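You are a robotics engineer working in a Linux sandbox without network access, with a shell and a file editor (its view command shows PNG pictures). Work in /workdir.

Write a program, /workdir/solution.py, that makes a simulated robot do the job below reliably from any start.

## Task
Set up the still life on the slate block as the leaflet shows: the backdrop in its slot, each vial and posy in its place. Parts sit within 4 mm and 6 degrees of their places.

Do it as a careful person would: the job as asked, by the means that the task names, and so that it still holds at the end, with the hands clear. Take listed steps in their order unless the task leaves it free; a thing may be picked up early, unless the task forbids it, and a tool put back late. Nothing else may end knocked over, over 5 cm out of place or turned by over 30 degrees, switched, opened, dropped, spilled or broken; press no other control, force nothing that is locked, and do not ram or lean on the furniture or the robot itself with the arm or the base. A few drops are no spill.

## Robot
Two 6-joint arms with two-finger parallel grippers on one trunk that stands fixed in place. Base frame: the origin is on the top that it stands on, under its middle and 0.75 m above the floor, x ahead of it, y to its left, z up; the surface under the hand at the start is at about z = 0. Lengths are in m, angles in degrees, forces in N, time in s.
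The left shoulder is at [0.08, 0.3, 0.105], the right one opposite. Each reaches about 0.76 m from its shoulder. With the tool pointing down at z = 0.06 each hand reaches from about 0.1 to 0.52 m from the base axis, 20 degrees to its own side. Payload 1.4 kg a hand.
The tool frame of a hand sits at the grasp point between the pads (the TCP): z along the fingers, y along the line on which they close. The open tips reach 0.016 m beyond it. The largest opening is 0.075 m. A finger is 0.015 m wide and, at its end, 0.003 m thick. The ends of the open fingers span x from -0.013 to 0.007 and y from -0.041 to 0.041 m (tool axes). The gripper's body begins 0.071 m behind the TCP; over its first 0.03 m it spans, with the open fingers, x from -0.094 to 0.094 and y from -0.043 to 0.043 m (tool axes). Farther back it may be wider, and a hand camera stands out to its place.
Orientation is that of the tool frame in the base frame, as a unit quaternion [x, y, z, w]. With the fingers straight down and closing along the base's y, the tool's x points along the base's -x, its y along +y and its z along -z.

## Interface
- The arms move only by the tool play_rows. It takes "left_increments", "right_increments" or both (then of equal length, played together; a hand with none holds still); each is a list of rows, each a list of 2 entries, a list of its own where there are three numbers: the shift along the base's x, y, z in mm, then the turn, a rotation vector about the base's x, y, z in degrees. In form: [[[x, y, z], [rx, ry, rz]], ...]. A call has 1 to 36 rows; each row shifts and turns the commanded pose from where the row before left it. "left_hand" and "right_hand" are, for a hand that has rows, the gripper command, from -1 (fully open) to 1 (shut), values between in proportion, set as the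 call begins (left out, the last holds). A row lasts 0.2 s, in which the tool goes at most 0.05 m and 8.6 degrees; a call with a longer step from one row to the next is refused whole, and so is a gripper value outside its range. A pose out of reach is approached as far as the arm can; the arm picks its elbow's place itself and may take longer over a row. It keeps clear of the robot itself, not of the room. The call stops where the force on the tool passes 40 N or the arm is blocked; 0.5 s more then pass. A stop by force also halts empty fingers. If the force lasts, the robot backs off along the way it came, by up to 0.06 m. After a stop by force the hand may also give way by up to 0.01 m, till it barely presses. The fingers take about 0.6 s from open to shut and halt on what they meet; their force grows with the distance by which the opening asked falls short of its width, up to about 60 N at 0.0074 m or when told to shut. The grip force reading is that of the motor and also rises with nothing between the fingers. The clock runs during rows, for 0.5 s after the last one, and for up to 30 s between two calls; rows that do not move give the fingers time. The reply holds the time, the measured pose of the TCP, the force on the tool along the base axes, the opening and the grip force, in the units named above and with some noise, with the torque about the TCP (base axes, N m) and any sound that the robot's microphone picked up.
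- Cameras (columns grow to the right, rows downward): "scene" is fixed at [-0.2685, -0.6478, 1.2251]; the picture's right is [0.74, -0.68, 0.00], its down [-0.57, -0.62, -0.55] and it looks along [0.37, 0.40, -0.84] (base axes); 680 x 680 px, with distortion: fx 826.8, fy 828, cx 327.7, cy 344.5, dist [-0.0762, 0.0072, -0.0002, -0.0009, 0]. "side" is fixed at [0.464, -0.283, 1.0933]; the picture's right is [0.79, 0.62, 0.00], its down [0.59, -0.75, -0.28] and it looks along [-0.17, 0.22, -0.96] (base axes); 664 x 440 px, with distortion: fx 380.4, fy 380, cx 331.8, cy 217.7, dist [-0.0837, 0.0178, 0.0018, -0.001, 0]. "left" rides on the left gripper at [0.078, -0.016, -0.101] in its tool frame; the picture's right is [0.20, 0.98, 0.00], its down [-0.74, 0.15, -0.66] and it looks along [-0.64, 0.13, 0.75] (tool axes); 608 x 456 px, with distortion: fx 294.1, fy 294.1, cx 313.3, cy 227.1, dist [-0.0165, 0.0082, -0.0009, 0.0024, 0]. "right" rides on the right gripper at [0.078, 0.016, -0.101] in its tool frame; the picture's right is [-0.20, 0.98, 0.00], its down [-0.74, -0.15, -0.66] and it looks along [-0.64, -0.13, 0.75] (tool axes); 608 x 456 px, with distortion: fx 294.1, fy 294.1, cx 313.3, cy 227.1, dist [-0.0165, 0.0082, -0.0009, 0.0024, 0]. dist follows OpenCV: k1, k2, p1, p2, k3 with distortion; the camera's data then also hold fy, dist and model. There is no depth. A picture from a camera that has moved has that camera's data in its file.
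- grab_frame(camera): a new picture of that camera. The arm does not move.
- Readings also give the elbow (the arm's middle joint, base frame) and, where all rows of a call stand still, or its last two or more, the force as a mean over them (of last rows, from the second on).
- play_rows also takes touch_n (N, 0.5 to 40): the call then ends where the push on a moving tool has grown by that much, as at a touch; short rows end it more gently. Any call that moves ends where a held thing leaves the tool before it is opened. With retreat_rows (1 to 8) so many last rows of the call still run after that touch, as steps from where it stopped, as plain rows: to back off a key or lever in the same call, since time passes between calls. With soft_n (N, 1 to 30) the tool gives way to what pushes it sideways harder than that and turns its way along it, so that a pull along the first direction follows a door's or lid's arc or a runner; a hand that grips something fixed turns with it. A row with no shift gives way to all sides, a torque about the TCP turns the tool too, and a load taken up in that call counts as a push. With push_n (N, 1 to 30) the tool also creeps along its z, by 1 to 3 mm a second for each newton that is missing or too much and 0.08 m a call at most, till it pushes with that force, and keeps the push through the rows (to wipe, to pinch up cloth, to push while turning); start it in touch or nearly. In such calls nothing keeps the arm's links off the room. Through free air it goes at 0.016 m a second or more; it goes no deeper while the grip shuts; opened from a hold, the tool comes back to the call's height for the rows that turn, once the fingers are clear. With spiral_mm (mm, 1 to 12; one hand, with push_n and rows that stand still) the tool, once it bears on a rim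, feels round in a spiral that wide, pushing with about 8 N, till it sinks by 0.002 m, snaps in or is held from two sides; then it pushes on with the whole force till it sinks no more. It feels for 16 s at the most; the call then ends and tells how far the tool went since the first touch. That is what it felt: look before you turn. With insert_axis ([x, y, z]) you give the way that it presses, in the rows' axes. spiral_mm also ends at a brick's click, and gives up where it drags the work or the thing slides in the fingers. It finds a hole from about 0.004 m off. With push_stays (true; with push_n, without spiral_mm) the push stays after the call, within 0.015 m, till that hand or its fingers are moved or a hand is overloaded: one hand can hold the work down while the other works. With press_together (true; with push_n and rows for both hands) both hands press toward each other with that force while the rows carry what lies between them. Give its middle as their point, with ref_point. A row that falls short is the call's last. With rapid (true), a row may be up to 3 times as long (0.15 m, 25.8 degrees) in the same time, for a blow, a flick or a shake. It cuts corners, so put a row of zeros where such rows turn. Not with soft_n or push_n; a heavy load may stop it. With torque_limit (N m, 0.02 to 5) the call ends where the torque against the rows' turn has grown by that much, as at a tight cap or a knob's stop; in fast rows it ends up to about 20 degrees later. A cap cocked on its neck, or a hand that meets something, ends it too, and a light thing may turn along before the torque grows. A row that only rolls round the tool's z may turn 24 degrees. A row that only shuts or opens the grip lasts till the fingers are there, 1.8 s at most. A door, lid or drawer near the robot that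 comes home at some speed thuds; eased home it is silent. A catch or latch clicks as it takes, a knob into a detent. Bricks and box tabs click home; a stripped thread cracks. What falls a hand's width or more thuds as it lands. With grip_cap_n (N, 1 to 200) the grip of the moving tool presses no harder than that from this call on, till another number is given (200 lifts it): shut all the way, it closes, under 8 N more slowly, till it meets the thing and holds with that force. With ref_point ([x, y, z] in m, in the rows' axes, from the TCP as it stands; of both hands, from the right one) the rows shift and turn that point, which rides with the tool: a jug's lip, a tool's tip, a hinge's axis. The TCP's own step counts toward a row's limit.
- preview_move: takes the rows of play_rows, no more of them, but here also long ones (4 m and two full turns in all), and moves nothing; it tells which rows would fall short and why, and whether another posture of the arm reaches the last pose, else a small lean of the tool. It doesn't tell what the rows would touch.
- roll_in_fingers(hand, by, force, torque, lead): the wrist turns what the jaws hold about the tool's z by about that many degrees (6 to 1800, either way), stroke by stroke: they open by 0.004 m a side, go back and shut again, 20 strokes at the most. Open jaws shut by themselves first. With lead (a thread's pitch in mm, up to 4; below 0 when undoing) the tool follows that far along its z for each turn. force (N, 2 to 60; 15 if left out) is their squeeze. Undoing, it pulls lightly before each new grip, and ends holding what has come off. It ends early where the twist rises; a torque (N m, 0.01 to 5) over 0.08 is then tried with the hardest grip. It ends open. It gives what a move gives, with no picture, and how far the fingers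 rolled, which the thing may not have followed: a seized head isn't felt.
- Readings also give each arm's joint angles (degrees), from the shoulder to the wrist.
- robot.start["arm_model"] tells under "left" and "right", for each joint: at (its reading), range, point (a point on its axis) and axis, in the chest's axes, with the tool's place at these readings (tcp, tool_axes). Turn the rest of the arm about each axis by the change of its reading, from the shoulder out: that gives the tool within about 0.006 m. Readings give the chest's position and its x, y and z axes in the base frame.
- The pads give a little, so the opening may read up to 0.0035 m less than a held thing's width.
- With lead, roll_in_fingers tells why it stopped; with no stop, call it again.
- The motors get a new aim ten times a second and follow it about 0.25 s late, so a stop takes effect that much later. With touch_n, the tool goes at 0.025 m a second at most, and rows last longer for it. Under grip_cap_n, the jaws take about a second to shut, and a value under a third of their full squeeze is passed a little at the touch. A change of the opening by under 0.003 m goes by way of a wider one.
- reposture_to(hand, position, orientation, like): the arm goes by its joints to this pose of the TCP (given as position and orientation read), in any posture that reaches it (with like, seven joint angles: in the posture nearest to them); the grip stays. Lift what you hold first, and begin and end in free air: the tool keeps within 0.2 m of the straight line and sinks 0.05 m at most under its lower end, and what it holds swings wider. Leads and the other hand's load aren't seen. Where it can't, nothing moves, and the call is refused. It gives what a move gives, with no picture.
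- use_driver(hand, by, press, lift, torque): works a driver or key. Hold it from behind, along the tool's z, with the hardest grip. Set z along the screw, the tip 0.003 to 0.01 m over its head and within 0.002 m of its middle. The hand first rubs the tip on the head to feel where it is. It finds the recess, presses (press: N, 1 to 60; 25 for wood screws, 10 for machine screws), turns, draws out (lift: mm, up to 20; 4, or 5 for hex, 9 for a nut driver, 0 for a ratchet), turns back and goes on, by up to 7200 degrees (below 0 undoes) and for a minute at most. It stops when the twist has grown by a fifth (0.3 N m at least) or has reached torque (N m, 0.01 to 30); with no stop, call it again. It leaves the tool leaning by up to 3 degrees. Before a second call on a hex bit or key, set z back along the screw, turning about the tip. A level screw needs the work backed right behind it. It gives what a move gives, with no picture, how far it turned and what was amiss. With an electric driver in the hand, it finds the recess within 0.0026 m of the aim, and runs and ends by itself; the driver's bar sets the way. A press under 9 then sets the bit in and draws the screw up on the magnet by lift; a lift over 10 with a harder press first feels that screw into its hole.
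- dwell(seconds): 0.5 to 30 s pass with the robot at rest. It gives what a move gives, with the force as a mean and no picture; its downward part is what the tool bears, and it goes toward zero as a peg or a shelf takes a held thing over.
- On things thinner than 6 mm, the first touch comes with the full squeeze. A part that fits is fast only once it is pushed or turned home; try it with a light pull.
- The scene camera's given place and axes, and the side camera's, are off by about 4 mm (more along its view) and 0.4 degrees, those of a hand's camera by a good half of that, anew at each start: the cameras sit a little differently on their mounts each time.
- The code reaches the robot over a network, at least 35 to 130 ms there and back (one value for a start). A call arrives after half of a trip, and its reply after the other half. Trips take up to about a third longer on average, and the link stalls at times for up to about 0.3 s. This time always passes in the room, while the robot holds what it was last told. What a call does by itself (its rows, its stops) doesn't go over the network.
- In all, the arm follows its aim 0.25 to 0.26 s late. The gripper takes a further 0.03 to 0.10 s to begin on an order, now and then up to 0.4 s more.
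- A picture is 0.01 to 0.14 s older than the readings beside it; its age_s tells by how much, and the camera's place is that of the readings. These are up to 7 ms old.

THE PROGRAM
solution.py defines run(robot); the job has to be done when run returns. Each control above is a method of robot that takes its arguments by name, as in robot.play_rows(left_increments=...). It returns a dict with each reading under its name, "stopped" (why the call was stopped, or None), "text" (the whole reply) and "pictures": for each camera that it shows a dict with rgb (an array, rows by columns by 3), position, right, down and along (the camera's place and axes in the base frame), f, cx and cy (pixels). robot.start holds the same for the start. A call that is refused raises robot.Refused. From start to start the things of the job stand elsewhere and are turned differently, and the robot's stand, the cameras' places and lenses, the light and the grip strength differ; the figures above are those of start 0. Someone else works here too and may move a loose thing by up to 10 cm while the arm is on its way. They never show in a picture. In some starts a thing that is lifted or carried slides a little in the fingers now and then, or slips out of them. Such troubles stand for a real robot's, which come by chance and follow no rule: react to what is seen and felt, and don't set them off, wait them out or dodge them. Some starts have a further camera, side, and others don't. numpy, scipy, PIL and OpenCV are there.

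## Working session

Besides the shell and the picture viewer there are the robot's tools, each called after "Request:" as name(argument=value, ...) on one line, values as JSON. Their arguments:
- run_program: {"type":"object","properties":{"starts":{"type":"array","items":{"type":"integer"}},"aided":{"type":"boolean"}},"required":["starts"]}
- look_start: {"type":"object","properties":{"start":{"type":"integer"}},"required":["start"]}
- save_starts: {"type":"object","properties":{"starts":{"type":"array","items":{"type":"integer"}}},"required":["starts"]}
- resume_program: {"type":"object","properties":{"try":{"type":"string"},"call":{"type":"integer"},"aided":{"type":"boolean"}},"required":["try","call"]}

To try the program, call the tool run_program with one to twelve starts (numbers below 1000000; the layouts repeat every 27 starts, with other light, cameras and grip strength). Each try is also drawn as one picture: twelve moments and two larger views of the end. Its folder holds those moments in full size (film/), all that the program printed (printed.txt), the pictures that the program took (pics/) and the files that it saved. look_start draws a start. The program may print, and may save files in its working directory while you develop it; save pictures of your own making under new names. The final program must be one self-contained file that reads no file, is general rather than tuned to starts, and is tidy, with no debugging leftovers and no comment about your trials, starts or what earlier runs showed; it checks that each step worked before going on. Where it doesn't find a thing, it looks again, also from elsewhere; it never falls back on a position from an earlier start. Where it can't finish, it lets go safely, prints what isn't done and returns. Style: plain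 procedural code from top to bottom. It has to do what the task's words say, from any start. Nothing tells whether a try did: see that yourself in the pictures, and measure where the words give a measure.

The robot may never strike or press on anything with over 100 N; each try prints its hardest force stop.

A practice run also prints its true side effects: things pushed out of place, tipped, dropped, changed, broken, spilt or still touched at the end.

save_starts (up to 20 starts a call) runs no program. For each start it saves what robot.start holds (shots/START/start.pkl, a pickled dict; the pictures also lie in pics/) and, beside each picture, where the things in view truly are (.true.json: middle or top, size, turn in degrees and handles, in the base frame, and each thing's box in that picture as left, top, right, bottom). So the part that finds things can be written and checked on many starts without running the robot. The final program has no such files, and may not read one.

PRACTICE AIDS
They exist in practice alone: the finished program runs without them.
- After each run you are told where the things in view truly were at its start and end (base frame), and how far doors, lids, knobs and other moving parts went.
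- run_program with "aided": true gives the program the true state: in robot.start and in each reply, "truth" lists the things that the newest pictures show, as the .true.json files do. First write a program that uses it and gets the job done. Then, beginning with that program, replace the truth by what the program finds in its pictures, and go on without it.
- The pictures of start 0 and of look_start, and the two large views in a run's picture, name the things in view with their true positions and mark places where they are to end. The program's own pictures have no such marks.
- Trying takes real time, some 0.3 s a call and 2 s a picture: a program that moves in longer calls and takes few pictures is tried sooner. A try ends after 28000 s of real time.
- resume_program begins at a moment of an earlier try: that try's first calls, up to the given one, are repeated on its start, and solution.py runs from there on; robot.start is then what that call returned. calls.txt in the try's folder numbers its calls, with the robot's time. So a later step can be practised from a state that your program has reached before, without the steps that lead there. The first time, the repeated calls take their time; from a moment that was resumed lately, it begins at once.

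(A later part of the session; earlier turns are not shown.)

```bash
cd /workdir && cat src/h_hand.py
```

```text
from g_map import *
# ---------------------------------------------------------------- taking, passing and setting down

# How a part may lie off its grip, in the tool's axes: held firmly, after a little slide, and after a long one.
FIRM_DOUBT = np.array([0.0015, 0.001, 0.0015, 0.012, 0.018, 0.012])
SLID_DOUBTS = ((0.008, 0.001, 0.008, 0.012, 0.1, 0.012), (0.02, 0.0015, 0.02, 0.015, 0.25, 0.015))
SQUEEZE = {"board": 200, "vial": 200, "posy": 12}
MOST_BALANCINGS = 8


def squared(grip):
    """The grip as the shut fingers make it: the part midway between them and square to them."""
    grip = flat_frame(0, 0, np.pi / 2 - yaw_of(grip[:3, 1])) @ grip
    return frame(about(1, -np.arctan2(grip[0, 2], -grip[2, 2])) @ np.diag([-1.0, 1, -1]), grip[:3, 3] * [1, 0, 1])


def parked(job):
    return dict(job, q=PARKED)


def exit_of(choice):
    """The move, in the tool's frame, that frees the open fingers."""
    return inverse(choice["parts"][0] @ choice["grip"]) @ choice["away"]


def approach(job, hand, pose):
    """Brings the tool to a pose, looking shortly before it whether all things are still where they were."""
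    goal, room = joints_for(hand, pose)
    check(room > -0.02, f"the {hand} arm doesn't reach that far")
    postures = clear_way(job, hand, goal, 0.035)
    far = postures[np.linalg.norm((tool_pose(hand, postures) - pose)[:, :3, 3], axis=1) > 0.075]
    if len(far):
        travel(job, hand, far[-1])
        glance(job, [hand] + job["fixed"])
    travel(job, hand, goal)


def shut(job, hand, name):
    set_fingers(job, hand, THICKNESS[kind_of(name)] + 0.005, 1)
    set_fingers(job, hand, 0.0, 4, grip_cap_n=SQUEEZE[kind_of(name)])
    if job["width"][hand] > THICKNESS[kind_of(name)]:
        set_fingers(job, hand, 0.0, 4)


def reach_and_grip(job, name, choice):
    hand, planned = choice["hand"], job["world"][name]
    set_fingers(job, hand, OPENING[kind_of(name)], 1)
    approach(job, hand, choice["away"])
    glance(job, [hand] + job["fixed"])
    change = job["world"][name] @ inverse(planned)
    target = change @ choice["parts"][0] @ choice["grip"]
    if np.linalg.norm((tool_of(job, hand) - change @ choice["away"])[:3, 3]) > 0.004:
        settle(job, hand, change @ choice["away"], 0.003)
    job["exit"][hand] = OPENING[kind_of(name)], exit_of(choice)
    check(not glide(job, hand, target), f"the {hand} hand was stopped on its way to the {title_of(name)}")
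    settle(job, hand, target, 0.002, 1.2)
    shut(job, hand, name)
    log("  gripped", name, "change", mm(target, choice["parts"][0] @ choice["grip"]), "width", job["width"][hand], "miss", mm(tool_of(job, hand), target))  # DEV
    job["held"][hand] = name, squared(inverse(job["world"][name]) @ tool_of(job, hand))
    job["done"].discard(name)
    job["tilt seen"] = False
    carry_along(job, hand)


def release(job, hand, leave):
    kind = kind_of(job["held"].pop(hand)[0])
    job["exit"][hand] = LETTING_GO[kind], leave
    set_fingers(job, hand, THICKNESS[kind] + 0.003, 5)
    set_fingers(job, hand, LETTING_GO[kind], 4)


def withdraw(job, hand):
    check(not glide(job, hand, tool_of(job, hand) @ job["exit"][hand][1]), f"the {hand} hand was stopped as it withdrew")
    del job["exit"][hand]


def measure_grip(job, hand, wanted=0.0025):
    """Sees how the part now lies in the fingers; it counts as held firmly unless the pictures tell against that."""
    name, grip = job["held"][hand]
    for doubt in SLID_DOUBTS:
        expect(job, name, tool_of(job, hand) @ inverse(squared(grip)), doubt, squared(grip))
        verdict = inspect(job, name, 0 * UP, wanted)
        index = job["spots"][name]["index"]
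        slide, spread = job["value"][index], job["spread"][np.ix_(index, index)]
        log("  measured", name, verdict, "in tool", slide * MM, "sd", np.sqrt(np.diag(spread)) * MM, "chi", (slide @ np.linalg.solve(spread + np.diag(FIRM_DOUBT) ** 2, slide)).round(1), "true err", true_error(job, name))  # DEV
        if verdict > 0:
            job["tilt seen"] |= spread[4, 4] < 0.025 ** 2
            if slide @ np.linalg.solve(spread + np.diag(FIRM_DOUBT) ** 2, slide) < 12:
                job["doubt"][index] = FIRM_DOUBT
                adjust(job)
                log("    firm", job["value"][index] * MM, "true err", true_error(job, name))  # DEV
            job["held"][hand] = name, inverse(job["world"][name]) @ tool_of(job, hand)
            return verdict
    carry_along(job, hand)
    return verdict


def watch(job, hand):
    along_pads = tool_of(job, hand)[:3, 0:3:2]
    view_closely(job, job["held"][hand][0], along_pads @ along_pads.T)


def hold_out(job, hand):
    """Brings a held part out into the open."""
    name, grip = job["held"][hand]
    park(job, OTHER[hand])
    yaw, lean = RANDOM.uniform(-1, 1, (2, 4000)) * [[np.pi], [0.6]]
    poses = frame(about(2, yaw) @ about(1, lean), RANDOM.uniform((0.15, -0.25, 0.06), (0.5, 0.25, 0.3), (4000, 3)))
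    q, room = joints_for(hand, poses @ grip)
    q, poses = q[room > 0.08], poses[room > 0.08]
    if len(q):
        gaps = clearance(hand, q, obstacles_for(job, hand, [name], 0.035), job["width"][hand], load_of(name, grip), 0.07)
        if gaps.max() > 0.03:
            travel(job, hand, q[np.argmax(gaps - 0.08 * abs(poses[:, 1, 3]))])


def show(job, hand):
    """Shows a held part to the other hand's camera, to see how it lies in the fingers."""
    hold_out(job, hand)
    watch(job, hand)
    measure_grip(job, hand, 0.0015)
    job["tilt seen"] = True


def hand_over(job, giver):
    name, grip = job["held"][giver]
    plan = plan_handover(job, giver, name, squared(grip))
    log("HANDOVER", round(plan["score"], 3), gs(plan.get("grip", grip)))  # DEV
    check(plan["score"] > TIGHT, f"the {name} can't be passed to the other hand")
    travel(job, giver, joints_for(giver, plan["parts"][0] @ grip)[0])
    check(measure_grip(job, giver, 0.004) > 0, f"the {name} isn't seen in the {giver} hand")
    change = job["world"][name] @ inverse(plan["parts"][0])
    reach_and_grip(job, name, dict(plan, parts=change @ plan["parts"], away=change @ plan["away"]))
    release(job, giver, inverse(grip) @ shifted(grip, plan["leave"]))
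    withdraw(job, giver)
    park(job, giver)


def put_down(job, hand, pose):
    name, grip = job["held"][hand]
    choice = rate(job, hand, name, pose, grip[None])[0]
    check(choice["score"] > 0, f"the {title_of(name)} can't be put down there")
    approach(job, hand, choice["parts"][1] @ grip)
    measure_grip(job, hand, 0.004)
    grip = job["held"][hand][1]
    check(joints_for(hand, choice["parts"] @ grip)[1].min() > -0.02, f"the {title_of(name)} has slid too far in the fingers")
    settle(job, hand, shifted(choice["parts"][0], (0.026 if name == "board" else 0.012) * UP) @ grip, 0.003)
    glide(job, hand, shifted(choice["parts"][0], -0.001 * UP) @ grip, 0.003)
    log("  down", mm(job["world"][name], choice["parts"][0]), "true err", true_error(job, name))  # DEV
    release(job, hand, exit_of(choice))
    withdraw(job, hand)
    expect(job, name, pose)
    confirm(job, name)


def confirm(job, name):
    """Looks closely whether a loose thing is where it is taken to be; if not, it counts as lost."""
    if name in job["spots"] and inspect(job, name, middle_of(name), 0.002) < 1:
        del job["spots"][name]
        check(False, f"the {title_of(name)} isn't seen where it should be")
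    log("  confirmed", name, "true err", true_error(job, name))  # DEV


# ---------------------------------------------------------------- setting a part in

# A part enters its opening edge first. An entry holds the opening's pose, that edge in the part's frame, and axes
# whose x and y point toward it. A step holds its rows; the edge's offset from the opening (x, y, z in mm); the part's
# lean toward x and y (degrees); and the push on the edge (x, y, z in N).

def course(job, hand, entry, steps):
    """Row by row through the steps: the tool's poses, the leading edge's places and the pushes on it."""
    mouth, edge, axes = entry
    steps = np.array(steps, float)
    rows = np.array([np.interp(np.arange(1, steps[:, 0].sum() + 1), steps[:, 0].cumsum(), column) for column in steps.T[1:]]).T
    edges = mouth @ frame(turn(np.cross(UP, np.radians(rows[:, 3:6]) * [1, 1, 0] @ axes)), edge + 0.001 * rows[:, :3] @ axes)
    return edges @ frame(position=-edge) @ job["held"][hand][1], edges[:, :3, 3], rows[:, 5:] @ axes @ mouth[:3, :3].T


def lead(job, hand, entry, steps):
    """Bears the held part through the steps, and tells the offset at which its leading edge ends."""
    mouth, edge, axes = entry
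    bear(job, hand, *course(job, hand, entry, steps))
    offset = 1000 * axes @ (apply(inverse(mouth) @ job["world"][job["held"][hand][0]], edge) - edge)
    DEV.setdefault("led", []).append(offset.round(1))  # DEV
    return offset


def poise(job, hand, mouth, start, leans):
    """Holds the part just over its opening, by an entry and one of the leans that leave the arm room."""
    name, options = job["held"][hand][0], []
    obstacles = obstacles_for(job, hand, [name])
    for lean in 8 * leans:
        if name == "board":
            axes = np.diag([*RANDOM.choice((-1, 1), 2), 1.0])
            entry = mouth, np.array([BOARD_HALF, BOARD_THICK / 2, 0]) @ axes, axes
        else:
            axes = about(2, RANDOM.uniform(0, 2 * np.pi))
            entry = mouth, THICKNESS[kind_of(name)] / 2 * axes[0], axes
        poses, edges, _ = course(job, hand, entry, [(1, *start, *lean, 0, 0, 0), (1, 0, 0, -8, *lean, 0, 0, 0)])
        room = room_score(hand, *joints_for(hand, poses), obstacles, job["width"][hand])
        options.append((min(room, 0.008) * (1 - 0.15 * leans.index(lean)), entry, lean, poses[0], edges[0]))
    room, entry, lean, pose, edge = max(options, key=lambda option: option[0])
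    check(room > 0, f"there is no room to offer the {title_of(name)} to its place")
    glide(job, hand, pose)
    settle(job, hand, pose, 0.002, 1.2, apply(inverse(pose), edge))
    DEV["led"] = [lean, np.sign(apply(job["held"][hand][1], (-.044, 0, -.166))[0] * entry[1][0]), (1000 * entry[2] @ (apply(inverse(mouth) @ job["world"][name], entry[1]) - entry[1])).round(1)]  # DEV
    return entry, lean


def rubbing(depth, lean, down, around):
    """Steps that press the edge down and push it round in a growing spiral."""
    return [(1, 0, 0, -depth, *lean, *around * (0.3 + 0.03 * k) * (about(2, k * np.pi / 4)[:2, 0] + [lean[0] / 30, 0]), -down)
            for k in range(24)]


def offer_board(job, hand, mouth):
    """Lands a corner beside the slot, creeps it in, slides it to the slot's end and levels the board."""
    entry, lean = poise(job, hand, mouth, (-6, -2, 5), [(4, 9), (4, 6), (4, 2), (2.5, 2)])
    offset = lead(job, hand, entry, [(0, -6, -2, 5, *lean, 0, 0, 0), (4, -6, -2, -1, *lean, 0, 0, 0), (4, -6, -2, -3, *lean, 0, 0, -1.5)])
    for push in (0.5, 1, 1.5, 2.1, 2.8):
        if offset[2] > -3.5 and offset[1] < 4:
            offset = lead(job, hand, entry, [(0, -6, 0, -3, *lean, 0, 0, -1.5), (3, -6, 0, -3, *lean, 0, push, -1.5),
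                                             (3, -6, 0, -3, *lean, 0, push, -1.5), (2, -6, 0, -4, *lean, 0, 0, -1.5),
                                             (4, -6, 0, -4, *lean, 0, 0, -1.5)])
    tilted = lean[0], 0
    offset = lead(job, hand, entry, [(0, -6, 0, -4, *lean, 0, 0, -1.5), (7, -6, 0, -7, *tilted, 0, 0, -1.2), (3, -5, 0, -8, *tilted, 0, 0, -0.8)])
    if offset[2] < -3.5 and abs(offset[1]) < 6:
        lead(job, hand, entry, [(0, -5, 0, -8, *tilted, 0, 0, -0.6), (7, 3, 0, -9, *tilted, 0.6, 0, -0.4),
                                (10, 2, 0, -10, 1, 0, 0.6, 0, 0), (5, 1, 0, -14, 0, 0, 0.3, 0, 0), (3, 0, 0, -14, 0, 0, 0, 0, 0)])


def offer_vial(job, hand, mouth):
    """Dips the foot's edge into the hole, rubs till it is centred and rights the vial."""
    entry, lean = poise(job, hand, mouth, (-1.2, 0, 5), [(8, 0), (5, 0), (1, 0)])
    offset = lead(job, hand, entry, [(0, -1.2, 0, 5, *lean, 0, 0, 0), (4, -1.2, 0, -1, *lean, 0, 0, 0), (4, -1.2, 0, -3, *lean, 0, 0, -2.6)])
    if offset[2] > -6:
        lead(job, hand, entry, rubbing(3, lean, 2.6, 1.9))
    offset = lead(job, hand, entry, [(0, 0, 0, -3, *lean, 0.7, 0, -2.6), (10, 0, 0, -8, 0, 0, 0.7, 0, -2.6), (3, 0, 0, -12, 0, 0, 0, 0, -1)])
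    if offset[2] > -8:
        lead(job, hand, entry, rubbing(5, (0, 0), 2.6, 2.2) + [(4, 0, 0, -12, 0, 0, 0, 0, -1)])


def offer_posy(job, hand, mouth):
    """Lowers the stem's end lightly into the vial, feeling round for the mouth if it lands on the rim."""
    entry, lean = poise(job, hand, mouth, (0, 0, 6), [(4, 0), (2, 0), (0, 0)])
    offset = lead(job, hand, entry, [(0, 0, 0, 6, *lean, 0, 0, 0), (5, 0, 0, -1, *lean, 0, 0, 0), (6, 1, 0, -5, *lean, 0, 0, -0.4)])
    if offset[2] > -4:
        lead(job, hand, entry, rubbing(3, lean, 0.8, 0.6))
    lead(job, hand, entry, [(0, 1, 0, -5, *lean, 0, 0, -0.4), (9, 0, 0, -12, 0, 0, 0, 0, 0), (3, 0, 0, -12, 0, 0, 0, 0, 0)])


def entered(job, name, mouth):
    foot = apply(inverse(mouth), job["world"][name][:3, 3])
    return foot[2] < -0.0065 and np.hypot(*foot[:2]) < 0.007


def lower(job, hand, poses, leave):
    """Lowers a part that has entered its opening through these poses, and lets it go at rest."""
    name, grip = job["held"][hand]
    steps, end = [job["world"][name], *poses], poses[-1]
    line = np.concatenate([blend(a, b, int(np.linalg.norm((a - b)[:3, 3]) / 0.003) + 2) for a, b in zip(steps, steps[1:])] + [[end] * 4])
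    bear(job, hand, line @ grip, line[:, :3, 3], -UP * (name not in POSIES))
    if name not in POSIES and job["world"][name][2, 3] > end[2, 3] + 0.003:
        lead(job, hand, (end, 0 * UP, np.eye(3)), rubbing(0, (0, 0), 2.5, 1)[8:] + [(4, 0, 0, 0, 0, 0, 0, 0, -1)])
    log("  deep", (six_of(inverse(end) @ job["world"][name]) * MM).round(1))  # DEV
    check(job["world"][name][2, 3] < end[2, 3] + 0.009, f"the {title_of(name)} jams on its way in")
    if name == "board":
        balance(job, hand, end, leave)
    else:
        settle(job, hand, end @ grip, 0.01, 1.1)
        log("  rest", (six_of(inverse(end) @ job["world"][name]) * MM).round(1), "true off", true_offset(name))  # DEV
        release(job, hand, leave)
    withdraw(job, hand)
    review(job, name)


def balance(job, hand, end, leave):
    """Opens the fingers softly round the seated board, and grips it anew for as long as it topples against the slot's side."""
    name, grip = job["held"][hand]
    for again in range(MOST_BALANCINGS):
        if again:
            settle(job, hand, end @ grip, 0.01, 1.1)
            shut(job, hand, name)
            job["held"][hand] = name, inverse(end) @ tool_of(job, hand) @ frame(position=six_of(inverse(tool_of(job, hand)) @ end @ grip)[:3] * [0, 1, 0])
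        settle(job, hand, shifted(end, 0.0015 * UP) @ job["held"][hand][1], 0.0015, 1.1)
        set_fingers(job, hand, 0.0, 3, grip_cap_n=4)
        release(job, hand, leave)
        expect(job, name, end, SEATED_DOUBT[name])
        verdicts = [look(job, camera)[name] for camera in job["fixed"] + [hand]]
        del job["spots"][name]
        log("  BALANCE", verdicts, (1000 * off_place(job, name) @ job["world"]["block"][:3, :3]).round(1), "true", true_offset(name))  # DEV
        if sum(verdicts) > 0 and abs(off_place(job, name) @ end[:3, 1]) < 0.4 * BOARD_THICK:
            return


def set_in(job, hand, choice):
    """Sets the held part into its place, unless it lies so differently in the fingers that a new plan is needed."""
    name, grip = job["held"][hand]
    above = choice["parts"][-1]
    mouth = above @ frame(position=-HOVER * UP)
    higher = shifted(above, np.outer((0.022, 0.015, 0.008, 0), UP)) @ grip
    room = room_score(hand, *joints_for(hand, higher[None]), obstacles_for(job, hand, [name]), job["width"][hand])
    approach(job, hand, higher[np.minimum(room, 0.008).argmax()])
    watch(job, hand)
    for wanted in (0.0035, 0.0035, 0.002):
        measure_grip(job, hand, wanted)
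        save(job, name)  # DEV
        if name in POSIES and not job["tilt seen"]:
            return show(job, hand)
        if np.linalg.norm(six_of(inverse(grip) @ job["held"][hand][1]) * [1, 1, 1, 0.06, 0.06, 0.06]) > 0.008:
            return None
        {"board": offer_board, "vial": offer_vial, "posy": offer_posy}[kind_of(name)](job, hand, mouth)
        log("OFFER", name, int(entered(job, name, mouth)), *DEV["led"], "true off", true_offset(name))  # DEV
        inside = entered(job, name, mouth)
        if inside and name in POSIES:  # it may as well have gone down beside the vial
            inside = measure_grip(job, hand, 0.01) >= 0 and entered(job, name, shifted(mouth, 0.003 * UP))
        if inside:
            return lower(job, hand, choice["parts"][-2::-1], exit_of(choice))
        rise(job, hand, above[2, 3] - job["world"][name][2, 3])
    return check(False, f"the {title_of(name)} doesn't go into its place")


def rise(job, hand, height):
    name = job["held"][hand][0]
    check(not glide(job, hand, shifted(tool_of(job, hand), height * UP), 0.005), f"the {title_of(name)} doesn't come free")


def review(job, name):
    """Measures how a part stands in its place; it is done only if it is seen there."""
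    job["done"].discard(name)
    expect(job, name, place_of(name, job["world"]["block"]), SEATED_DOUBT[kind_of(name)])
    try:
        verdict = inspect(job, name, middle_of(name), 0.001 if name in ("board", "pink") else 0.002)
    finally:
        del job["spots"][name]
    log("REVIEW", name, verdict, (1000 * off_place(job, name) @ job["world"]["block"][:3, :3]).round(1), "true", true_offset(name))  # DEV
    check(verdict > 0, f"the {title_of(name)} isn't seen in its place")
    job["done"].add(name)


def upright(job, name, pose):
    """The pose in a part's place that is turned like this one."""
    place = place_of(name, job["world"]["block"])
    spin = yaw_of((inverse(place) @ pose)[:3, 0])
    return place @ flat_frame(0, 0, np.pi * round(spin / np.pi) if name == "board" else spin)


def straighten(job, name):
    """Grips a part that leans or stands high in its place, and sets it down again, upright."""
    grips, dislike = grips_of(name)
    choices = [choice for hand in HANDS for choice in rate(parked(job), hand, name, job["world"][name], grips)]
    room = [joints_for(choice["hand"], upright(job, name, choice["parts"][0]) @ choice["grip"] @ [np.eye(4), exit_of(choice)])[1].min()
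            if choice["score"] > 0 else -1 for choice in choices]
    scores = np.minimum(scores_of(choices), TIGHT + 0.2 * np.array(room))
    merit = np.minimum(scores, ROOMY) + np.tile(0.03 * grips[:, 2, 3] - dislike, 2)
    best = np.argmax((scores > 0.005) + merit * RANDOM.uniform(0.85, 1, len(merit)))
    job["straightened"][name] += 1
    log("STRAIGHTEN", name, round(scores[best], 3), choices[best].get("hand"), gs(choices[best].get("grip", grips[0])))  # DEV
    if scores[best] > 0.005:
        hand = choices[best]["hand"]
        park(job, OTHER[hand])
        reach_and_grip(job, name, choices[best])
        lower(job, hand, [upright(job, name, job["world"][name])], exit_of(choices[best]))


def bring(job, name):
    """Brings a part to its place, or to where it can be taken by a better grip."""
    score, choice, spot = plan_transfer(parked(job), name)
    check(score > 0, f"no grip brings the {title_of(name)} to its place")
    hand = next(iter(job["held"]), None) or choice["hand"]
    log("PLAN", name, round(score, 3), hand, "held" if job["held"] else gs(choice["grip"]), None if spot is None else spot[:3, 3])  # DEV
    park(job, OTHER[hand])
    if not job["held"]:
        reach_and_grip(job, name, choice)
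        if name == "board":
            job["world"]["holder"] = holder_of(job["world"][name])
        rise(job, hand, 0.03)
    if spot is not None:
        return put_down(job, hand, spot)
    for passes in range(4):
        choice = rate(parked(job), hand, name, place_of(name, job["world"]["block"]), job["held"][hand][1][None], True)[0]
        if choice["score"] > 0.4 * score or name != "board" or passes == 3:
            break
        hand_over(job, hand)
        hand = OTHER[hand]
    check(choice["score"] > 0, f"the {title_of(name)} can't be set in with this grip")
    set_in(job, hand, choice)
```

```bash
cd /workdir && cat src/i_run.py && cat src/g_map.py
```

```text
from h_hand import *
# ---------------------------------------------------------------- the job

STEPS = (("board",), VIALS, POSIES)
WELL_PLACED = 0.003
MOST_STRAIGHTENINGS, MOST_MISHAPS, MOST_ROUNDS = 7, 10, 90


def lost_things(job):
    known = {*job["spots"], *job["done"], *(name for name, _ in job["held"].values())}
    return [name for name in THINGS if name not in known]


def find_lost(job, views):
    """Searches these views for what has been moved or has fallen; tells whether everything is known again."""
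    table = job["world"]["table"]
    for name in lost_things(job):
        if name == "block":
            more = [(job["world"][name], None), (find_near(views, name, job["world"][name])[0], None)]
        else:
            more = [(place_of(name, job["world"]["block"]), SEATED_DOUBT[kind_of(name)])]
            more += [(pose, None) for pose in (find_fallen(views, name, table) if name in COLUMN else ())]
        if find(job, name, views, more):
            log("FOUND", name, job["world"][name][:3, 3] * 1000, job["world"][name][:3, 2], "true err", true_error(job, name))  # DEV
            if name == "block":
                job["world"].update({part: place_of(part, job["world"][name]) for part in job["done"]})
            elif np.linalg.norm(off_place(job, name)) < 0.015:
                del job["spots"][name]
                job["done"].add(name)
            job["unconfirmed"].add(name)
    return not lost_things(job)


def follow_bystanders(job):
    """Notes where the leaflet and the stem rest are now, should the newest pictures show them moved."""
    views = list({view["name"]: view for view in job["views"]}.values())
    for name in ("leaflet", "rest"):
        old = job["world"][name]
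        pose, score = find_near(views, name, old)
        log("  bystander", name, round(score, 2), match(views, name, old[None], 0.008)[0].round(2), mm(pose, old)[[0, 1, 5]])  # DEV
        if score > 2 * match(views, name, old[None], 0.008)[0][0] + 0.1:
            job["world"][name] = pose


def look_for_lost(job):
    cameras = job["fixed"] + list(HANDS)
    if lost_things(job):
        glance(job, cameras)
    return find_lost(job, job["views"][-len(cameras):])


def hunt(job):
    """Looks from other sides: where a lost thing was, where it seems to be now, and all over the table."""
    first, name = job["views"][-1]["number"], lost_things(job)[0]
    job["world"]["unseen"] = frame(position=-0.14 * UP * (name in COLUMN))
    try:
        for near in [job["world"][name][:3, 3]] * 2 + [None] * 2:
            look_around(job, job["hunches"].pop(lost_things(job)[0], near))
            if find_lost(job, [view for view in job["views"] if view["number"] > first]):
                break
    finally:
        del job["world"]["unseen"]


def back_off(job, hand):
    """Lifts a held part clear, or takes an empty hand away from what it was at and parks it."""
    if hand in job["held"]:
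        name, grip = job["held"][hand]
        for _ in range(4):
            if clearance(hand, job["q"][hand], obstacles_for(job, hand, [name]), job["width"][hand], load_of(name, grip))[0] < 0:
                rise(job, hand, 0.025)
        return
    if hand in job["exit"]:
        width, leave = job["exit"].pop(hand)
        set_fingers(job, hand, width)
        q, room = joints_for(hand, tool_of(job, hand) @ leave)
        if room > -0.05 and clearance(hand, q, obstacles_for(job, hand, lost_things(job)), width)[0] > -0.003:
            glide(job, hand, tool_of(job, hand) @ leave)
    park(job, hand)


def drop_lost_holds(job):
    job["held"] = {hand: hold for hand, hold in job["held"].items() if holding(job, hand)}


def recover(job):
    """After a trouble: gets the hands clear and finds again, also from elsewhere, what is not where it was."""
    take_readings(job, job["robot"].dwell(seconds=1.5))
    drop_lost_holds(job)
    job["hunches"].clear()
    look_for_lost(job)
    for hand in sorted(HANDS, key=lambda hand: hand in job["exit"]):
        back_off(job, hand)
    if not look_for_lost(job):
        for hand in job["held"]:
            hold_out(job, hand)
        hunt(job)
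    check(not lost_things(job), "not found: " + ", ".join(map(title_of, lost_things(job))))
    while job["unconfirmed"]:
        confirm(job, job["unconfirmed"].pop())
    for hand in job["held"]:
        show(job, hand)


def crooked_parts(job):
    return [name for name in THINGS if name in job["done"] and job["straightened"][name] < MOST_STRAIGHTENINGS
            and np.linalg.norm(off_place(job, name) * [1, 1, 0.3 if name in POSIES else 0.7]) > WELL_PLACED]


def work_on(job):
    """Does the next piece of the job; tells whether nothing is left to do."""
    waiting = next(filter(None, ([name for name in names if name not in job["done"]] for names in STEPS)), [])
    if not job["calibrated"]:
        calibrate(job)
    elif job["held"]:
        bring(job, next(iter(job["held"].values()))[0])
    elif crooked_parts(job):
        straighten(job, crooked_parts(job)[0])
    elif waiting:
        follow_bystanders(job)
        bring(job, next_part(parked(job), waiting) if len(waiting) > 1 else waiting[0])
    else:
        for hand in HANDS:
            park(job, hand)
        for name in ("board",) + POSIES:
            review(job, name)
        return not crooked_parts(job)
    if waiting and set(waiting) <= set(VIALS) & job["done"]:
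        review(job, "board")
    return False


def put_away(job):
    """Puts down whatever is still held, and parks the hands."""
    drop_lost_holds(job)
    for hand in sorted(HANDS, key=lambda hand: hand in job["exit"]):
        back_off(job, hand)
        if hand in job["held"]:
            name, grip = job["held"][hand]
            poses = [shifted(job["world"]["holder"], 0.006 * UP)] if name == "board" else free_spots(job, name, 80)
            put_down(job, hand, max(poses, key=lambda pose: rate(job, hand, name, pose, grip[None])[0]["score"]))
            park(job, hand)


def attempt(job, action):
    """Runs an action; gives its result and the trouble that ended it, if any."""
    try:
        return action(job), None
    except (RuntimeError, job["robot"].Refused) as trouble:
        log("TROUBLE", trouble, [f.name for f in traceback.extract_tb(trouble.__traceback__)][1:-1]); save(job, "trouble")  # DEV
        print(trouble)
        return None, trouble


def run(robot):
    robot = Wrap(robot)  # DEV
    job = begin(robot)
    trouble = attempt(job, survey)[1]
    most_done = 0
    for _ in range(MOST_ROUNDS if not lost_things(job) else 0):
        trouble = trouble and attempt(job, recover)[1]
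        finished, trouble = (False, trouble) if trouble else attempt(job, work_on)
        job["mishaps"] = 0 if len(job["done"]) > most_done else job["mishaps"] + bool(trouble)
        most_done = max(most_done, len(job["done"]))
        if finished or job["mishaps"] > MOST_MISHAPS:
            break
    for _ in range(3):
        if not attempt(job, put_away)[1]:
            break
    missing = [title_of(name) for name in THINGS[1:] if name not in job["done"] or np.hypot(*off_place(job, name)[:2]) > 0.004]
    print("Not in its place: " + ", ".join(missing) if missing else "The still life is set up.")
    log("END", *[(name, true_offset(name)) for name in THINGS[1:]]); save(job, "end")  # DEV
from d_see import *
from f_move import *
# ---------------------------------------------------------------- one estimate of arms, cameras and things

# What is unknown of an arm: its joints' offsets, play and sag, its camera's mount and its foot.
ARM_DOUBT = 0.001 * np.array([9, 9, 9, 35, 35, 35, 2, 1, 1, 1, 1, 1.3, 0.01, 1.3, 1, 12, 10, 4, 0.01, 3, 1, 2, 2, 2,
                              2.2, 2.2, 2.2, 3.5, 3.5, 3.5, 6, 4, 4, 8, 12, 7])
MOUNT_PART, STAND_PART = slice(24, 30), slice(30, 36)
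FIXED_CAMERA_DOUBT = np.array([0.004, 0.004, 0.007, 0.007, 0.007, 0.007])
HAND_VIEW_DOUBT = np.array([0.0004] * 3 + [0.0015] * 3)
RESTING_DOUBT = {"block": (0.01, 0.01, 1e-5, 1e-5, 1e-5, 0.06), "board": (0.01, 0.01, 0.0005, 0.02, 0.002, 0.08),
                 "vial": (0.01, 0.01, 0.0003, 0.002, 0.002, 1e-5), "lying": (0.001, 0.01, 0.01, 0.06, 0.025, 1e-5)}
SEATED_DOUBT = {"board": (0.001, 0.0005, 0.003, 0.035, 0.02, 0.003), "vial": (0.0005, 0.0005, 0.008, 0.01, 0.01, 1e-5),
                "posy": (0.001, 0.001, 0.0015, 0.03, 0.03, 1e-5)}
LEAST_COLOUR = {"vial": 0.08, "posy": 0.2}


def new_unknowns(job, doubt):
    doubt, first = np.array(doubt, float), len(job["value"])
    job["value"], job["doubt"] = np.r_[job["value"], 0 * doubt], np.r_[job["doubt"], doubt]
    job["spread"] = block_diag(job["spread"], np.diag(doubt ** 2))
    return first + np.arange(len(doubt))


def expect(job, name, pose, doubt=None, hinge=np.eye(4)):
    """From now on the thing is taken to be near this pose: resting on the table, or within a doubt about a hinge."""
    if doubt is None:
        doubt = RESTING_DOUBT[kind_of(name) if pose[2, 2] > 0.5 else "lying"]
        hinge = frame(position=POSY_HEAD * UP if name in POSIES else middle_of(name))
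    job["world"][name] = pose
    job["spots"][name] = {"pose": pose, "hinge": hinge, "index": new_unknowns(job, doubt)}


def spot_pose(job, spot):
    return spot["pose"] @ spot["hinge"] @ nudge(job["value"][spot["index"]]) @ inverse(spot["hinge"])


def camera_pose(view, values):
    name = view["name"]
    if name not in HANDS:
        return view["read"] @ nudge(values)
    foot = frame(position=FOOT[name])
    tool = motor_pose(name, view["angles"] + joint_error(name, view["angles"], view["trend"], values))
    return foot @ nudge(values[..., STAND_PART]) @ inverse(foot) @ tool @ view["mount"] @ nudge(values[..., MOUNT_PART] + values[..., len(ARM_DOUBT):])


def take_view(job, name, picture=None):
    view = make_view(name, picture or job["robot"].grab_frame(camera=name)["pictures"][name])
    view["index"] = job["index"][name]
    view["gripped"] = {part: job["width"][hand] for hand, (part, _) in job["held"].items()}
    view["in hand"], view["seated"] = job["held"].get(name, [None])[0], set(job["done"])
    if name in HANDS:
        view["index"] = np.r_[view["index"], new_unknowns(job, HAND_VIEW_DOUBT)]
        view["angles"], view["trend"] = motor_angles(name, view["read"] @ inverse(MOUNT[name])), job["trend"][name]
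        view["mount"] = MOUNT[name]
    values = job["value"][view["index"]]
    view["pose"] = camera_pose(view, values)
    view["slopes"] = six_of(inverse(view["pose"]) @ camera_pose(view, values + 1e-6 * np.eye(len(values)))).T / 1e-6
    mask_robot(view, job["q"], job["width"], MOUNT[name] @ nudge(values[MOUNT_PART]) if name in HANDS else None)
    for old in job["views"][:-40]:
        del old["rgb"], old["free"]
    job["views"] = job["views"][-40:] + [view]
    return view


def slopes_of(view, spot, seen):
    """How a thing's pose before a camera changes with the unknowns, and which these are."""
    return np.hstack([adjoint(spot["hinge"]), -adjoint(inverse(seen)) @ view["slopes"]]), np.r_[spot["index"], view["index"]]


def blockers_for(job, names):
    return [solid for other, pose in job["world"].items() if other not in (*names, "table", "unseen") for solid in solids(other, pose)]


def sight(job, view, name):
    """Looks for a thing where it is expected: 1 if it is there (and noted), -1 if not, 0 if the view can't tell."""
    spot, pose, blockers = job["spots"][name], job["world"][name], blockers_for(job, [name])
    slopes, index = slopes_of(view, spot, inverse(view["pose"]) @ pose)
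    spread = slopes @ job["spread"][np.ix_(index, index)] @ slopes.T + np.diag([0.0005] * 3 + [0.003] * 3) ** 2
    local = apply(inverse(view["pose"]) @ pose, middle_of(name))
    if local[2] < 0.3 * np.linalg.norm(local) or match([view], name, pose[None], 0.004)[1][0] < 0.1:
        return 0
    starts = [(pose, 6)] + [(pose, 14)] * (name == view["in hand"])
    if np.sqrt(np.trace(spread[:3, :3])) * view["f"][0] / local[2] > 2:
        starts.append((search([view], name, pose[None], 2 * np.linalg.cholesky(spread), gap=0.008)[0], 6))
    found = max((fit(view, name, pose, 4 * spread, blockers, *start) for start in starts), key=lambda f: f["hits"] * f["share"])
    job.setdefault("log", []).append((name, view, found))  # DEV
    if found["visible"] < (15 if name in COLUMN else 25 if name == "block" and found["share"] > 0.75 else 50):
        return int(name in POSIES and colour_shares([view], name, pose, blockers).sum() > 0.5)
    if found["share"] < 0.55:
        return -1 if found["share"] < 0.4 else 0
    seen = inverse(view["pose"]) @ found["pose"]
    depth = np.r_[local @ seen[:3, :3] * {"vial": 0.03, "posy": 0.15}.get(kind_of(name), 0.003), 0, 0, 0]
    nod = adjoint(frame(position=middle_of(name)))[:, 3:] @ np.cross(unit(local) @ seen[:3, :3], UP) * 0.1 * (name in COLUMN)
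    flaws = adjoint(frame(position=middle_of(name))) * ([0.1] * 3 + [8 if name in COLUMN else 1] * 3) * local[2] / view["f"][0]
    noise = np.outer(depth, depth) + np.outer(nod, nod) + flaws @ flaws.T
    weight = found["information"] @ np.linalg.inv(np.eye(6) + noise @ found["information"])
    job["sightings"].append({"view": view, "spot": spot, "seen": seen, "weight": weight, "rest": found["rest"],
                             "hits": found["hits"], "trust": 1.0})
    job["sightings"][-1]["name"] = name  # DEV
    return 1


def adjust(job):
    """Solves for all unknowns so that they best explain all sightings; those that don't agree lose their trust."""
    value = job["value"]
    for round_ in range(3):
        matrix, pull = np.diag(job["doubt"] ** -2), value / job["doubt"] ** 2
        for note in job["sightings"]:
            view, spot = note["view"], note["spot"]
            if "slopes" not in note:
                note["slopes"], note["index"] = slopes_of(view, spot, note["seen"])
            miss = note["slopes"] @ value[note["index"]]
            if "rgb" in view:
                note["base"] = six_of(inverse(view["pose"] @ note["seen"]) @ spot_pose(job, spot)) + note["rest"] - miss
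            miss = miss + note["base"]
            if round_:
                note["trust"] = 1 / (1 + miss @ note["weight"] @ miss / 16)
            weighted = note["trust"] * note["slopes"].T @ note["weight"]
            matrix[np.ix_(note["index"], note["index"])] += weighted @ note["slopes"]
            pull[note["index"]] += weighted @ miss
        value -= np.linalg.solve(matrix, pull)
        for view in job["views"]:
            view["pose"] = camera_pose(view, value[view["index"]])
    job["spread"] = np.linalg.inv(matrix)
    job["world"].update({name: spot_pose(job, spot) for name, spot in job["spots"].items()})
    for hand in HANDS:
        foot = frame(position=FOOT[hand])
        STAND[hand] = foot @ nudge(arm_values(job, hand)[STAND_PART]) @ inverse(foot)
        JOINT_OFFSET[hand] = arm_values(job, hand)[:6]
    take_readings(job, job["reply"])


def astray(job, note, name):
    """Whether a sighting disagrees with all else, and by more than a flaw in the picture could cause."""
    view, points = note["view"], outline_points(job, name)
    seen = apply(view["pose"] @ note["seen"] @ inverse(job["world"][name]), points)
    return (note["trust"] < 0.12 and np.median(np.linalg.norm(seen - points, axis=1)) > 0.003
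            and np.median(np.linalg.norm(project(view, seen) - project(view, points), axis=1)) > 2)


def look(job, camera):
    """Takes a picture and tells for each thing whether it is where it is expected."""
    view = take_view(job, camera)
    verdicts = {name: sight(job, view, name) for name in job["spots"]}
    if 1 in verdicts.values():
        adjust(job)
    for note in job["sightings"]:
        for name in verdicts:
            if note["view"] is view and note["spot"] is job["spots"][name] and astray(job, note, name):
                verdicts[name] = -1
    return verdicts


def glance(job, cameras, sought=None):
    """Tells how far these cameras agree that the sought thing is there; any other thing that has gone is a trouble."""
    verdicts = [look(job, camera) for camera in cameras]
    totals = {name: sum(verdict[name] for verdict in verdicts) for name in job["spots"]}
    gone = [name for name in totals if totals[name] < 0 and name != sought]
    for name in gone:
        del job["spots"][name]
    check(not gone, "no longer seen where it was: " + ", ".join(map(title_of, gone)))
    return totals.get(sought)


def find(job, name, views, more=()):
    """Searches the views for a thing anywhere on the table or in further poses; the one whose outline fits best counts."""
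    best, most = None, -1
    for pose, doubt in [(find_anywhere(views, name, job["world"]["table"])[0], None), *more]:
        trial = dict(job, world=dict(job["world"]), spots=dict(job["spots"]), sightings=[])
        expect(trial, name, pose, doubt)
        if name == "block":
            trial["world"].update({part: place_of(part, pose) for part in job["done"]})
        if name == "board" and doubt is None:
            trial["world"]["holder"] = holder_of(pose)
        if name in COLUMN:
            shares = colour_shares(views, name, pose, blockers_for(trial, [name]))
            if shares.sum() <= LEAST_COLOUR[kind_of(name)] * len(shares):
                continue
        verdicts = [sight(trial, view, name) for view in views]
        eyes = {view["number"] if view["name"] in HANDS else view["name"] for view, verdict in zip(views, verdicts) if verdict > 0}
        hits = sum(note["hits"] for note in trial["sightings"]) * verdicts.count(1) / max(np.count_nonzero(verdicts), 1)
        log("    try", name, (pose[:3, 3] * 1000).round(), pose[:3, 2], verdicts, round(hits))  # DEV
        if sum(verdicts) > 0:
            job["hunches"][name] = apply(pose, middle_of(name))
            if len(eyes) > (pose is not job["world"].get(name)) and hits > most:
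                best, most = trial, hits
    if best:
        job.update(best, sightings=job["sightings"] + best["sightings"])
        adjust(job)
    return best is not None


def viewpoints(job, hand, names, points, near, far):
    """Postures from which a hand's camera sees these points of things: the postures, the eyes and the share in sight."""
    count, middle = 12000, np.mean(points, 0)
    along = unit(RANDOM.normal(size=(count, 3)))
    along[:, 2] = -abs(along[:, 2])
    right = unit(np.cross(RANDOM.normal(size=(count, 3)), along))
    axes = np.stack([right, np.cross(along, right), along], -1)
    cameras = frame(axes @ about(1, RANDOM.uniform(-0.4, 0.4, count)) @ about(0, RANDOM.uniform(-0.45, -0.25, count)),
                    middle - along * RANDOM.uniform(near, far, (count, 1)))
    q, room = joints_for(hand, cameras @ inverse(MOUNT[hand]))
    q, cameras = q[room > 0.06][:1500], cameras[room > 0.06][:1500]
    if len(q):
        clear = clearance(hand, q, obstacles_for(job, hand, berth=0.06 if job["held"] else 0.035), job["width"][hand]) > 0.03
        q, cameras = q[clear], cameras[clear]
    eyes = cameras[:, :3, 3]
    x, y, z = np.moveaxis((points - eyes[:, None]) @ cameras[:, :3, :3], -1, 0)
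    in_picture = (abs(x) < 0.93 * z) & (y > -0.7 * z) & (y < np.maximum(-0.2 * z, abs(x) - 0.45 * z))
    unhidden = in_sight(eyes[:, None], points, blockers_for(job, names) + body_solids(hand, job["q"][OTHER[hand]]))
    return q, eyes, (in_picture & unhidden).mean(1)


def outline_points(job, name):
    points = np.vstack([stroke_[0] for stroke_ in rough_outline(name)])
    return apply(job["world"][name], points[points[:, 2] < (0.125 if name in POSIES else 1)])


def free_hands(job):
    return [hand for hand in HANDS if hand not in job["held"]]


def doubt_at(job, name, point):
    """The covariance of a point of a thing, in the base's axes; height counts less."""
    spot = job["spots"][name]
    slopes = np.diag([1, 1, 0.5]) @ job["world"][name][:3, :3] @ adjoint(shifted(spot["hinge"], -point))[:3]
    return slopes @ job["spread"][np.ix_(spot["index"], spot["index"])] @ slopes.T


def view_closely(job, name, doubt):
    """Brings a free hand's camera near a part, to look across the way in which it is in doubt; lists the hand that went."""
    base, points = VIAL_OF.get(name, "block"), outline_points(job, name)
    if name != base and np.linalg.norm(off_place(job, name)) < 0.15:
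        points = np.vstack([points, outline_points(job, base)[::3]])
    options = []
    for hand, (near, far) in itertools.product(free_hands(job), ((0.16, 0.38), (0.38, 0.65))):
        q, eyes, share = viewpoints(job, hand, [name, base], points, near, far)
        offsets = eyes - points.mean(0)
        merit = (3 * share - 2 * (unit(offsets) @ doubt * unit(offsets)).sum(1) / np.trace(doubt) - 3 * np.linalg.norm(offsets, axis=1)
                 - (name in COLUMN) * unit(offsets)[:, 2] ** 2 - 0.3 * np.linalg.norm((q - job["q"][hand]) * JOINT_LEVER, axis=1))
        options += [(merit[k] + RANDOM.uniform(0, 0.2), hand, q[k]) for k in np.flatnonzero(share > 0.4)]
    if not options:
        return []
    _, hand, posture = max(options, key=lambda option: option[0])
    return [hand] if try_travel(job, hand, posture) else []


def inspect(job, name, point, wanted):
    """Looks at a part, also from nearer, till a point of it is known to so many metres; above 0 if it is where expected."""
    middle = apply(job["world"][name], middle_of(name))
    cameras = [camera for camera in free_hands(job) + job["fixed"] + list(job["held"])
               if camera not in HANDS or unit(apply(inverse(tool_of(job, camera) @ MOUNT[camera]), middle))[2] > 0.55]
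    verdict = glance(job, cameras, name)
    for _ in range(2 if wanted > 0.0015 else 4):
        doubt = doubt_at(job, name, point)
        log("    inspect", name, verdict, np.sqrt(np.linalg.eigvalsh(doubt)[-1]).round(4))  # DEV
        if verdict < 1 or np.linalg.eigvalsh(doubt)[-1] > wanted ** 2:
            verdict += glance(job, view_closely(job, name, doubt), name)
    return verdict


def off_place(job, name):
    return apply(job["world"][name], middle_of(name)) - apply(place_of(name, job["world"]["block"]), middle_of(name))


def survey(job):
    """Finds the table and all things from high up, looking again from elsewhere for those not seen at first."""
    for camera in job["fixed"]:
        take_view(job, camera, job["robot"].start["pictures"][camera])
    table = find_table(job["views"])[0]
    for hand in HANDS:
        lift_clear(job, hand, table)
    for hand, inward in zip(HANDS, (-1, 1)):
        set_fingers(job, hand, 0.03, 1)
        for angle in (1.2, 0.6, 0.0):
            try_travel(job, hand, LOOKOUT + inward * np.array([angle, 0, 0, 0, 0, 1.7]))
            for camera in [hand] + job["fixed"] * (angle > 1):
                take_view(job, camera)
    job["world"]["unseen"] = np.eye(4)
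    for _ in range(6):
        if find_all(job):
            del job["world"]["unseen"]
            return
        look_around(job)
    check(False, "not found: " + ", ".join(name for name in THINGS if name not in job["world"]))


def find_all(job):
    views, fixed = job["views"], [view for view in job["views"] if view["name"] not in HANDS]
    job["world"]["table"] = find_table(views)[0]
    if "block" not in job["spots"] and not (find(job, "block", fixed) and anchor(job, views) or find(job, "block", views)):
        return False
    job["world"]["table"] = find_table(views)[0]
    for name in ("leaflet", "rest"):
        job["world"][name] = find_anywhere(views, name, job["world"]["table"])[0]
    return all([name in job["spots"] or find(job, name, views) for name in THINGS])


def anchor(job, views):
    for view in views:
        if view["name"] in HANDS and sight(job, view, "block") > 0:
            adjust(job)
    return True


def look_around(job, near=None):
    """More pictures of the table, or of the part of it near a point, with both hands and the fixed cameras."""
    for hand in 2 * free_hands(job):
        point = FOOT[hand] + RANDOM.uniform((0.1, -0.3, 0), (0.5, 0.3, 0)) if near is None else (near + RANDOM.normal(0, 0.05, 3)) * [1, 1, 0]
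        q, eyes, share = viewpoints(job, hand, THINGS, point[None] + 0.04 * UP, 0.3, 0.6)
        if len(q) and try_travel(job, hand, q[np.argmax(share + unit(eyes - point)[:, 2])]):
            look(job, hand)
    for camera in job["fixed"]:
        look(job, camera)


def calibrate(job):
    """Views the block and the board from very different postures, which shows how each arm is off."""
    for hand in HANDS:
        used = [job["q"][hand]]
        for name in ("block", "board", "block", "block", "orange", "block", "teal", "block", "block"):
            for near, far in ((0.2, 0.33), (0.3, 0.5)):
                q, _, share = viewpoints(job, hand, [name], outline_points(job, name), near + 0.06 * (name == "board"), far)
                q = q[share > 0.65]
                if len(q) > 15:
                    apart = np.linalg.norm((q[:, None] - np.array(used)) * [1, 1, 1, 1, 1, 0.6], axis=2)
                    used.append(q[np.argmax(apart.min(1) - 0.25 * apart[:, -1])])
                    try_travel(job, hand, used[-1])
                    if -1 in look(job, hand).values():
                        glance(job, job["fixed"] + [hand])
                    break
        park(job, hand)
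    job["sightings"] = []
    expect(job, "block", job["world"]["block"], [1e-5] * 6)
    for view in job["views"]:
        for name in THINGS:
            sight(job, view, name)
    adjust(job)
    for name in ("table", "leaflet", "rest"):
        job["world"][name] = search(job["views"], name, job["world"][name][None], np.diag([0.02, 0.02, 0, 0, 0, 0.05]))[0]
    job["world"]["holder"] = holder_of(job["world"]["board"])
    job["calibrated"] = True
    save(job, "cal")  # DEV


def begin(robot):
    job = {"robot": robot, "fixed": [name for name in robot.start["pictures"] if name not in HANDS],
           "value": np.zeros(0), "doubt": np.zeros(0), "spread": np.zeros((0, 0)), "index": {},
           "views": [], "sightings": [], "spots": {}, "world": {}, "held": {}, "exit": {}, "done": set(), "mishaps": 0,
           "straightened": dict.fromkeys(THINGS, 0), "hunches": {}, "unconfirmed": set(), "calibrated": False, "tilt seen": False,
           "read": {}, "q": {}, "width": {}, "trend": {hand: np.zeros(6) for hand in HANDS},
           "droop": {hand: np.zeros(6) for hand in HANDS}}
    for hand in HANDS:
        STAND[hand], JOINT_OFFSET[hand] = np.eye(4), np.zeros(6)
        job["index"][hand] = new_unknowns(job, ARM_DOUBT)
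    for camera in job["fixed"]:
        job["index"][camera] = new_unknowns(job, FIXED_CAMERA_DOUBT)
    take_readings(job, robot.start)
    job["aim"] = dict(job["read"])
    return job
```

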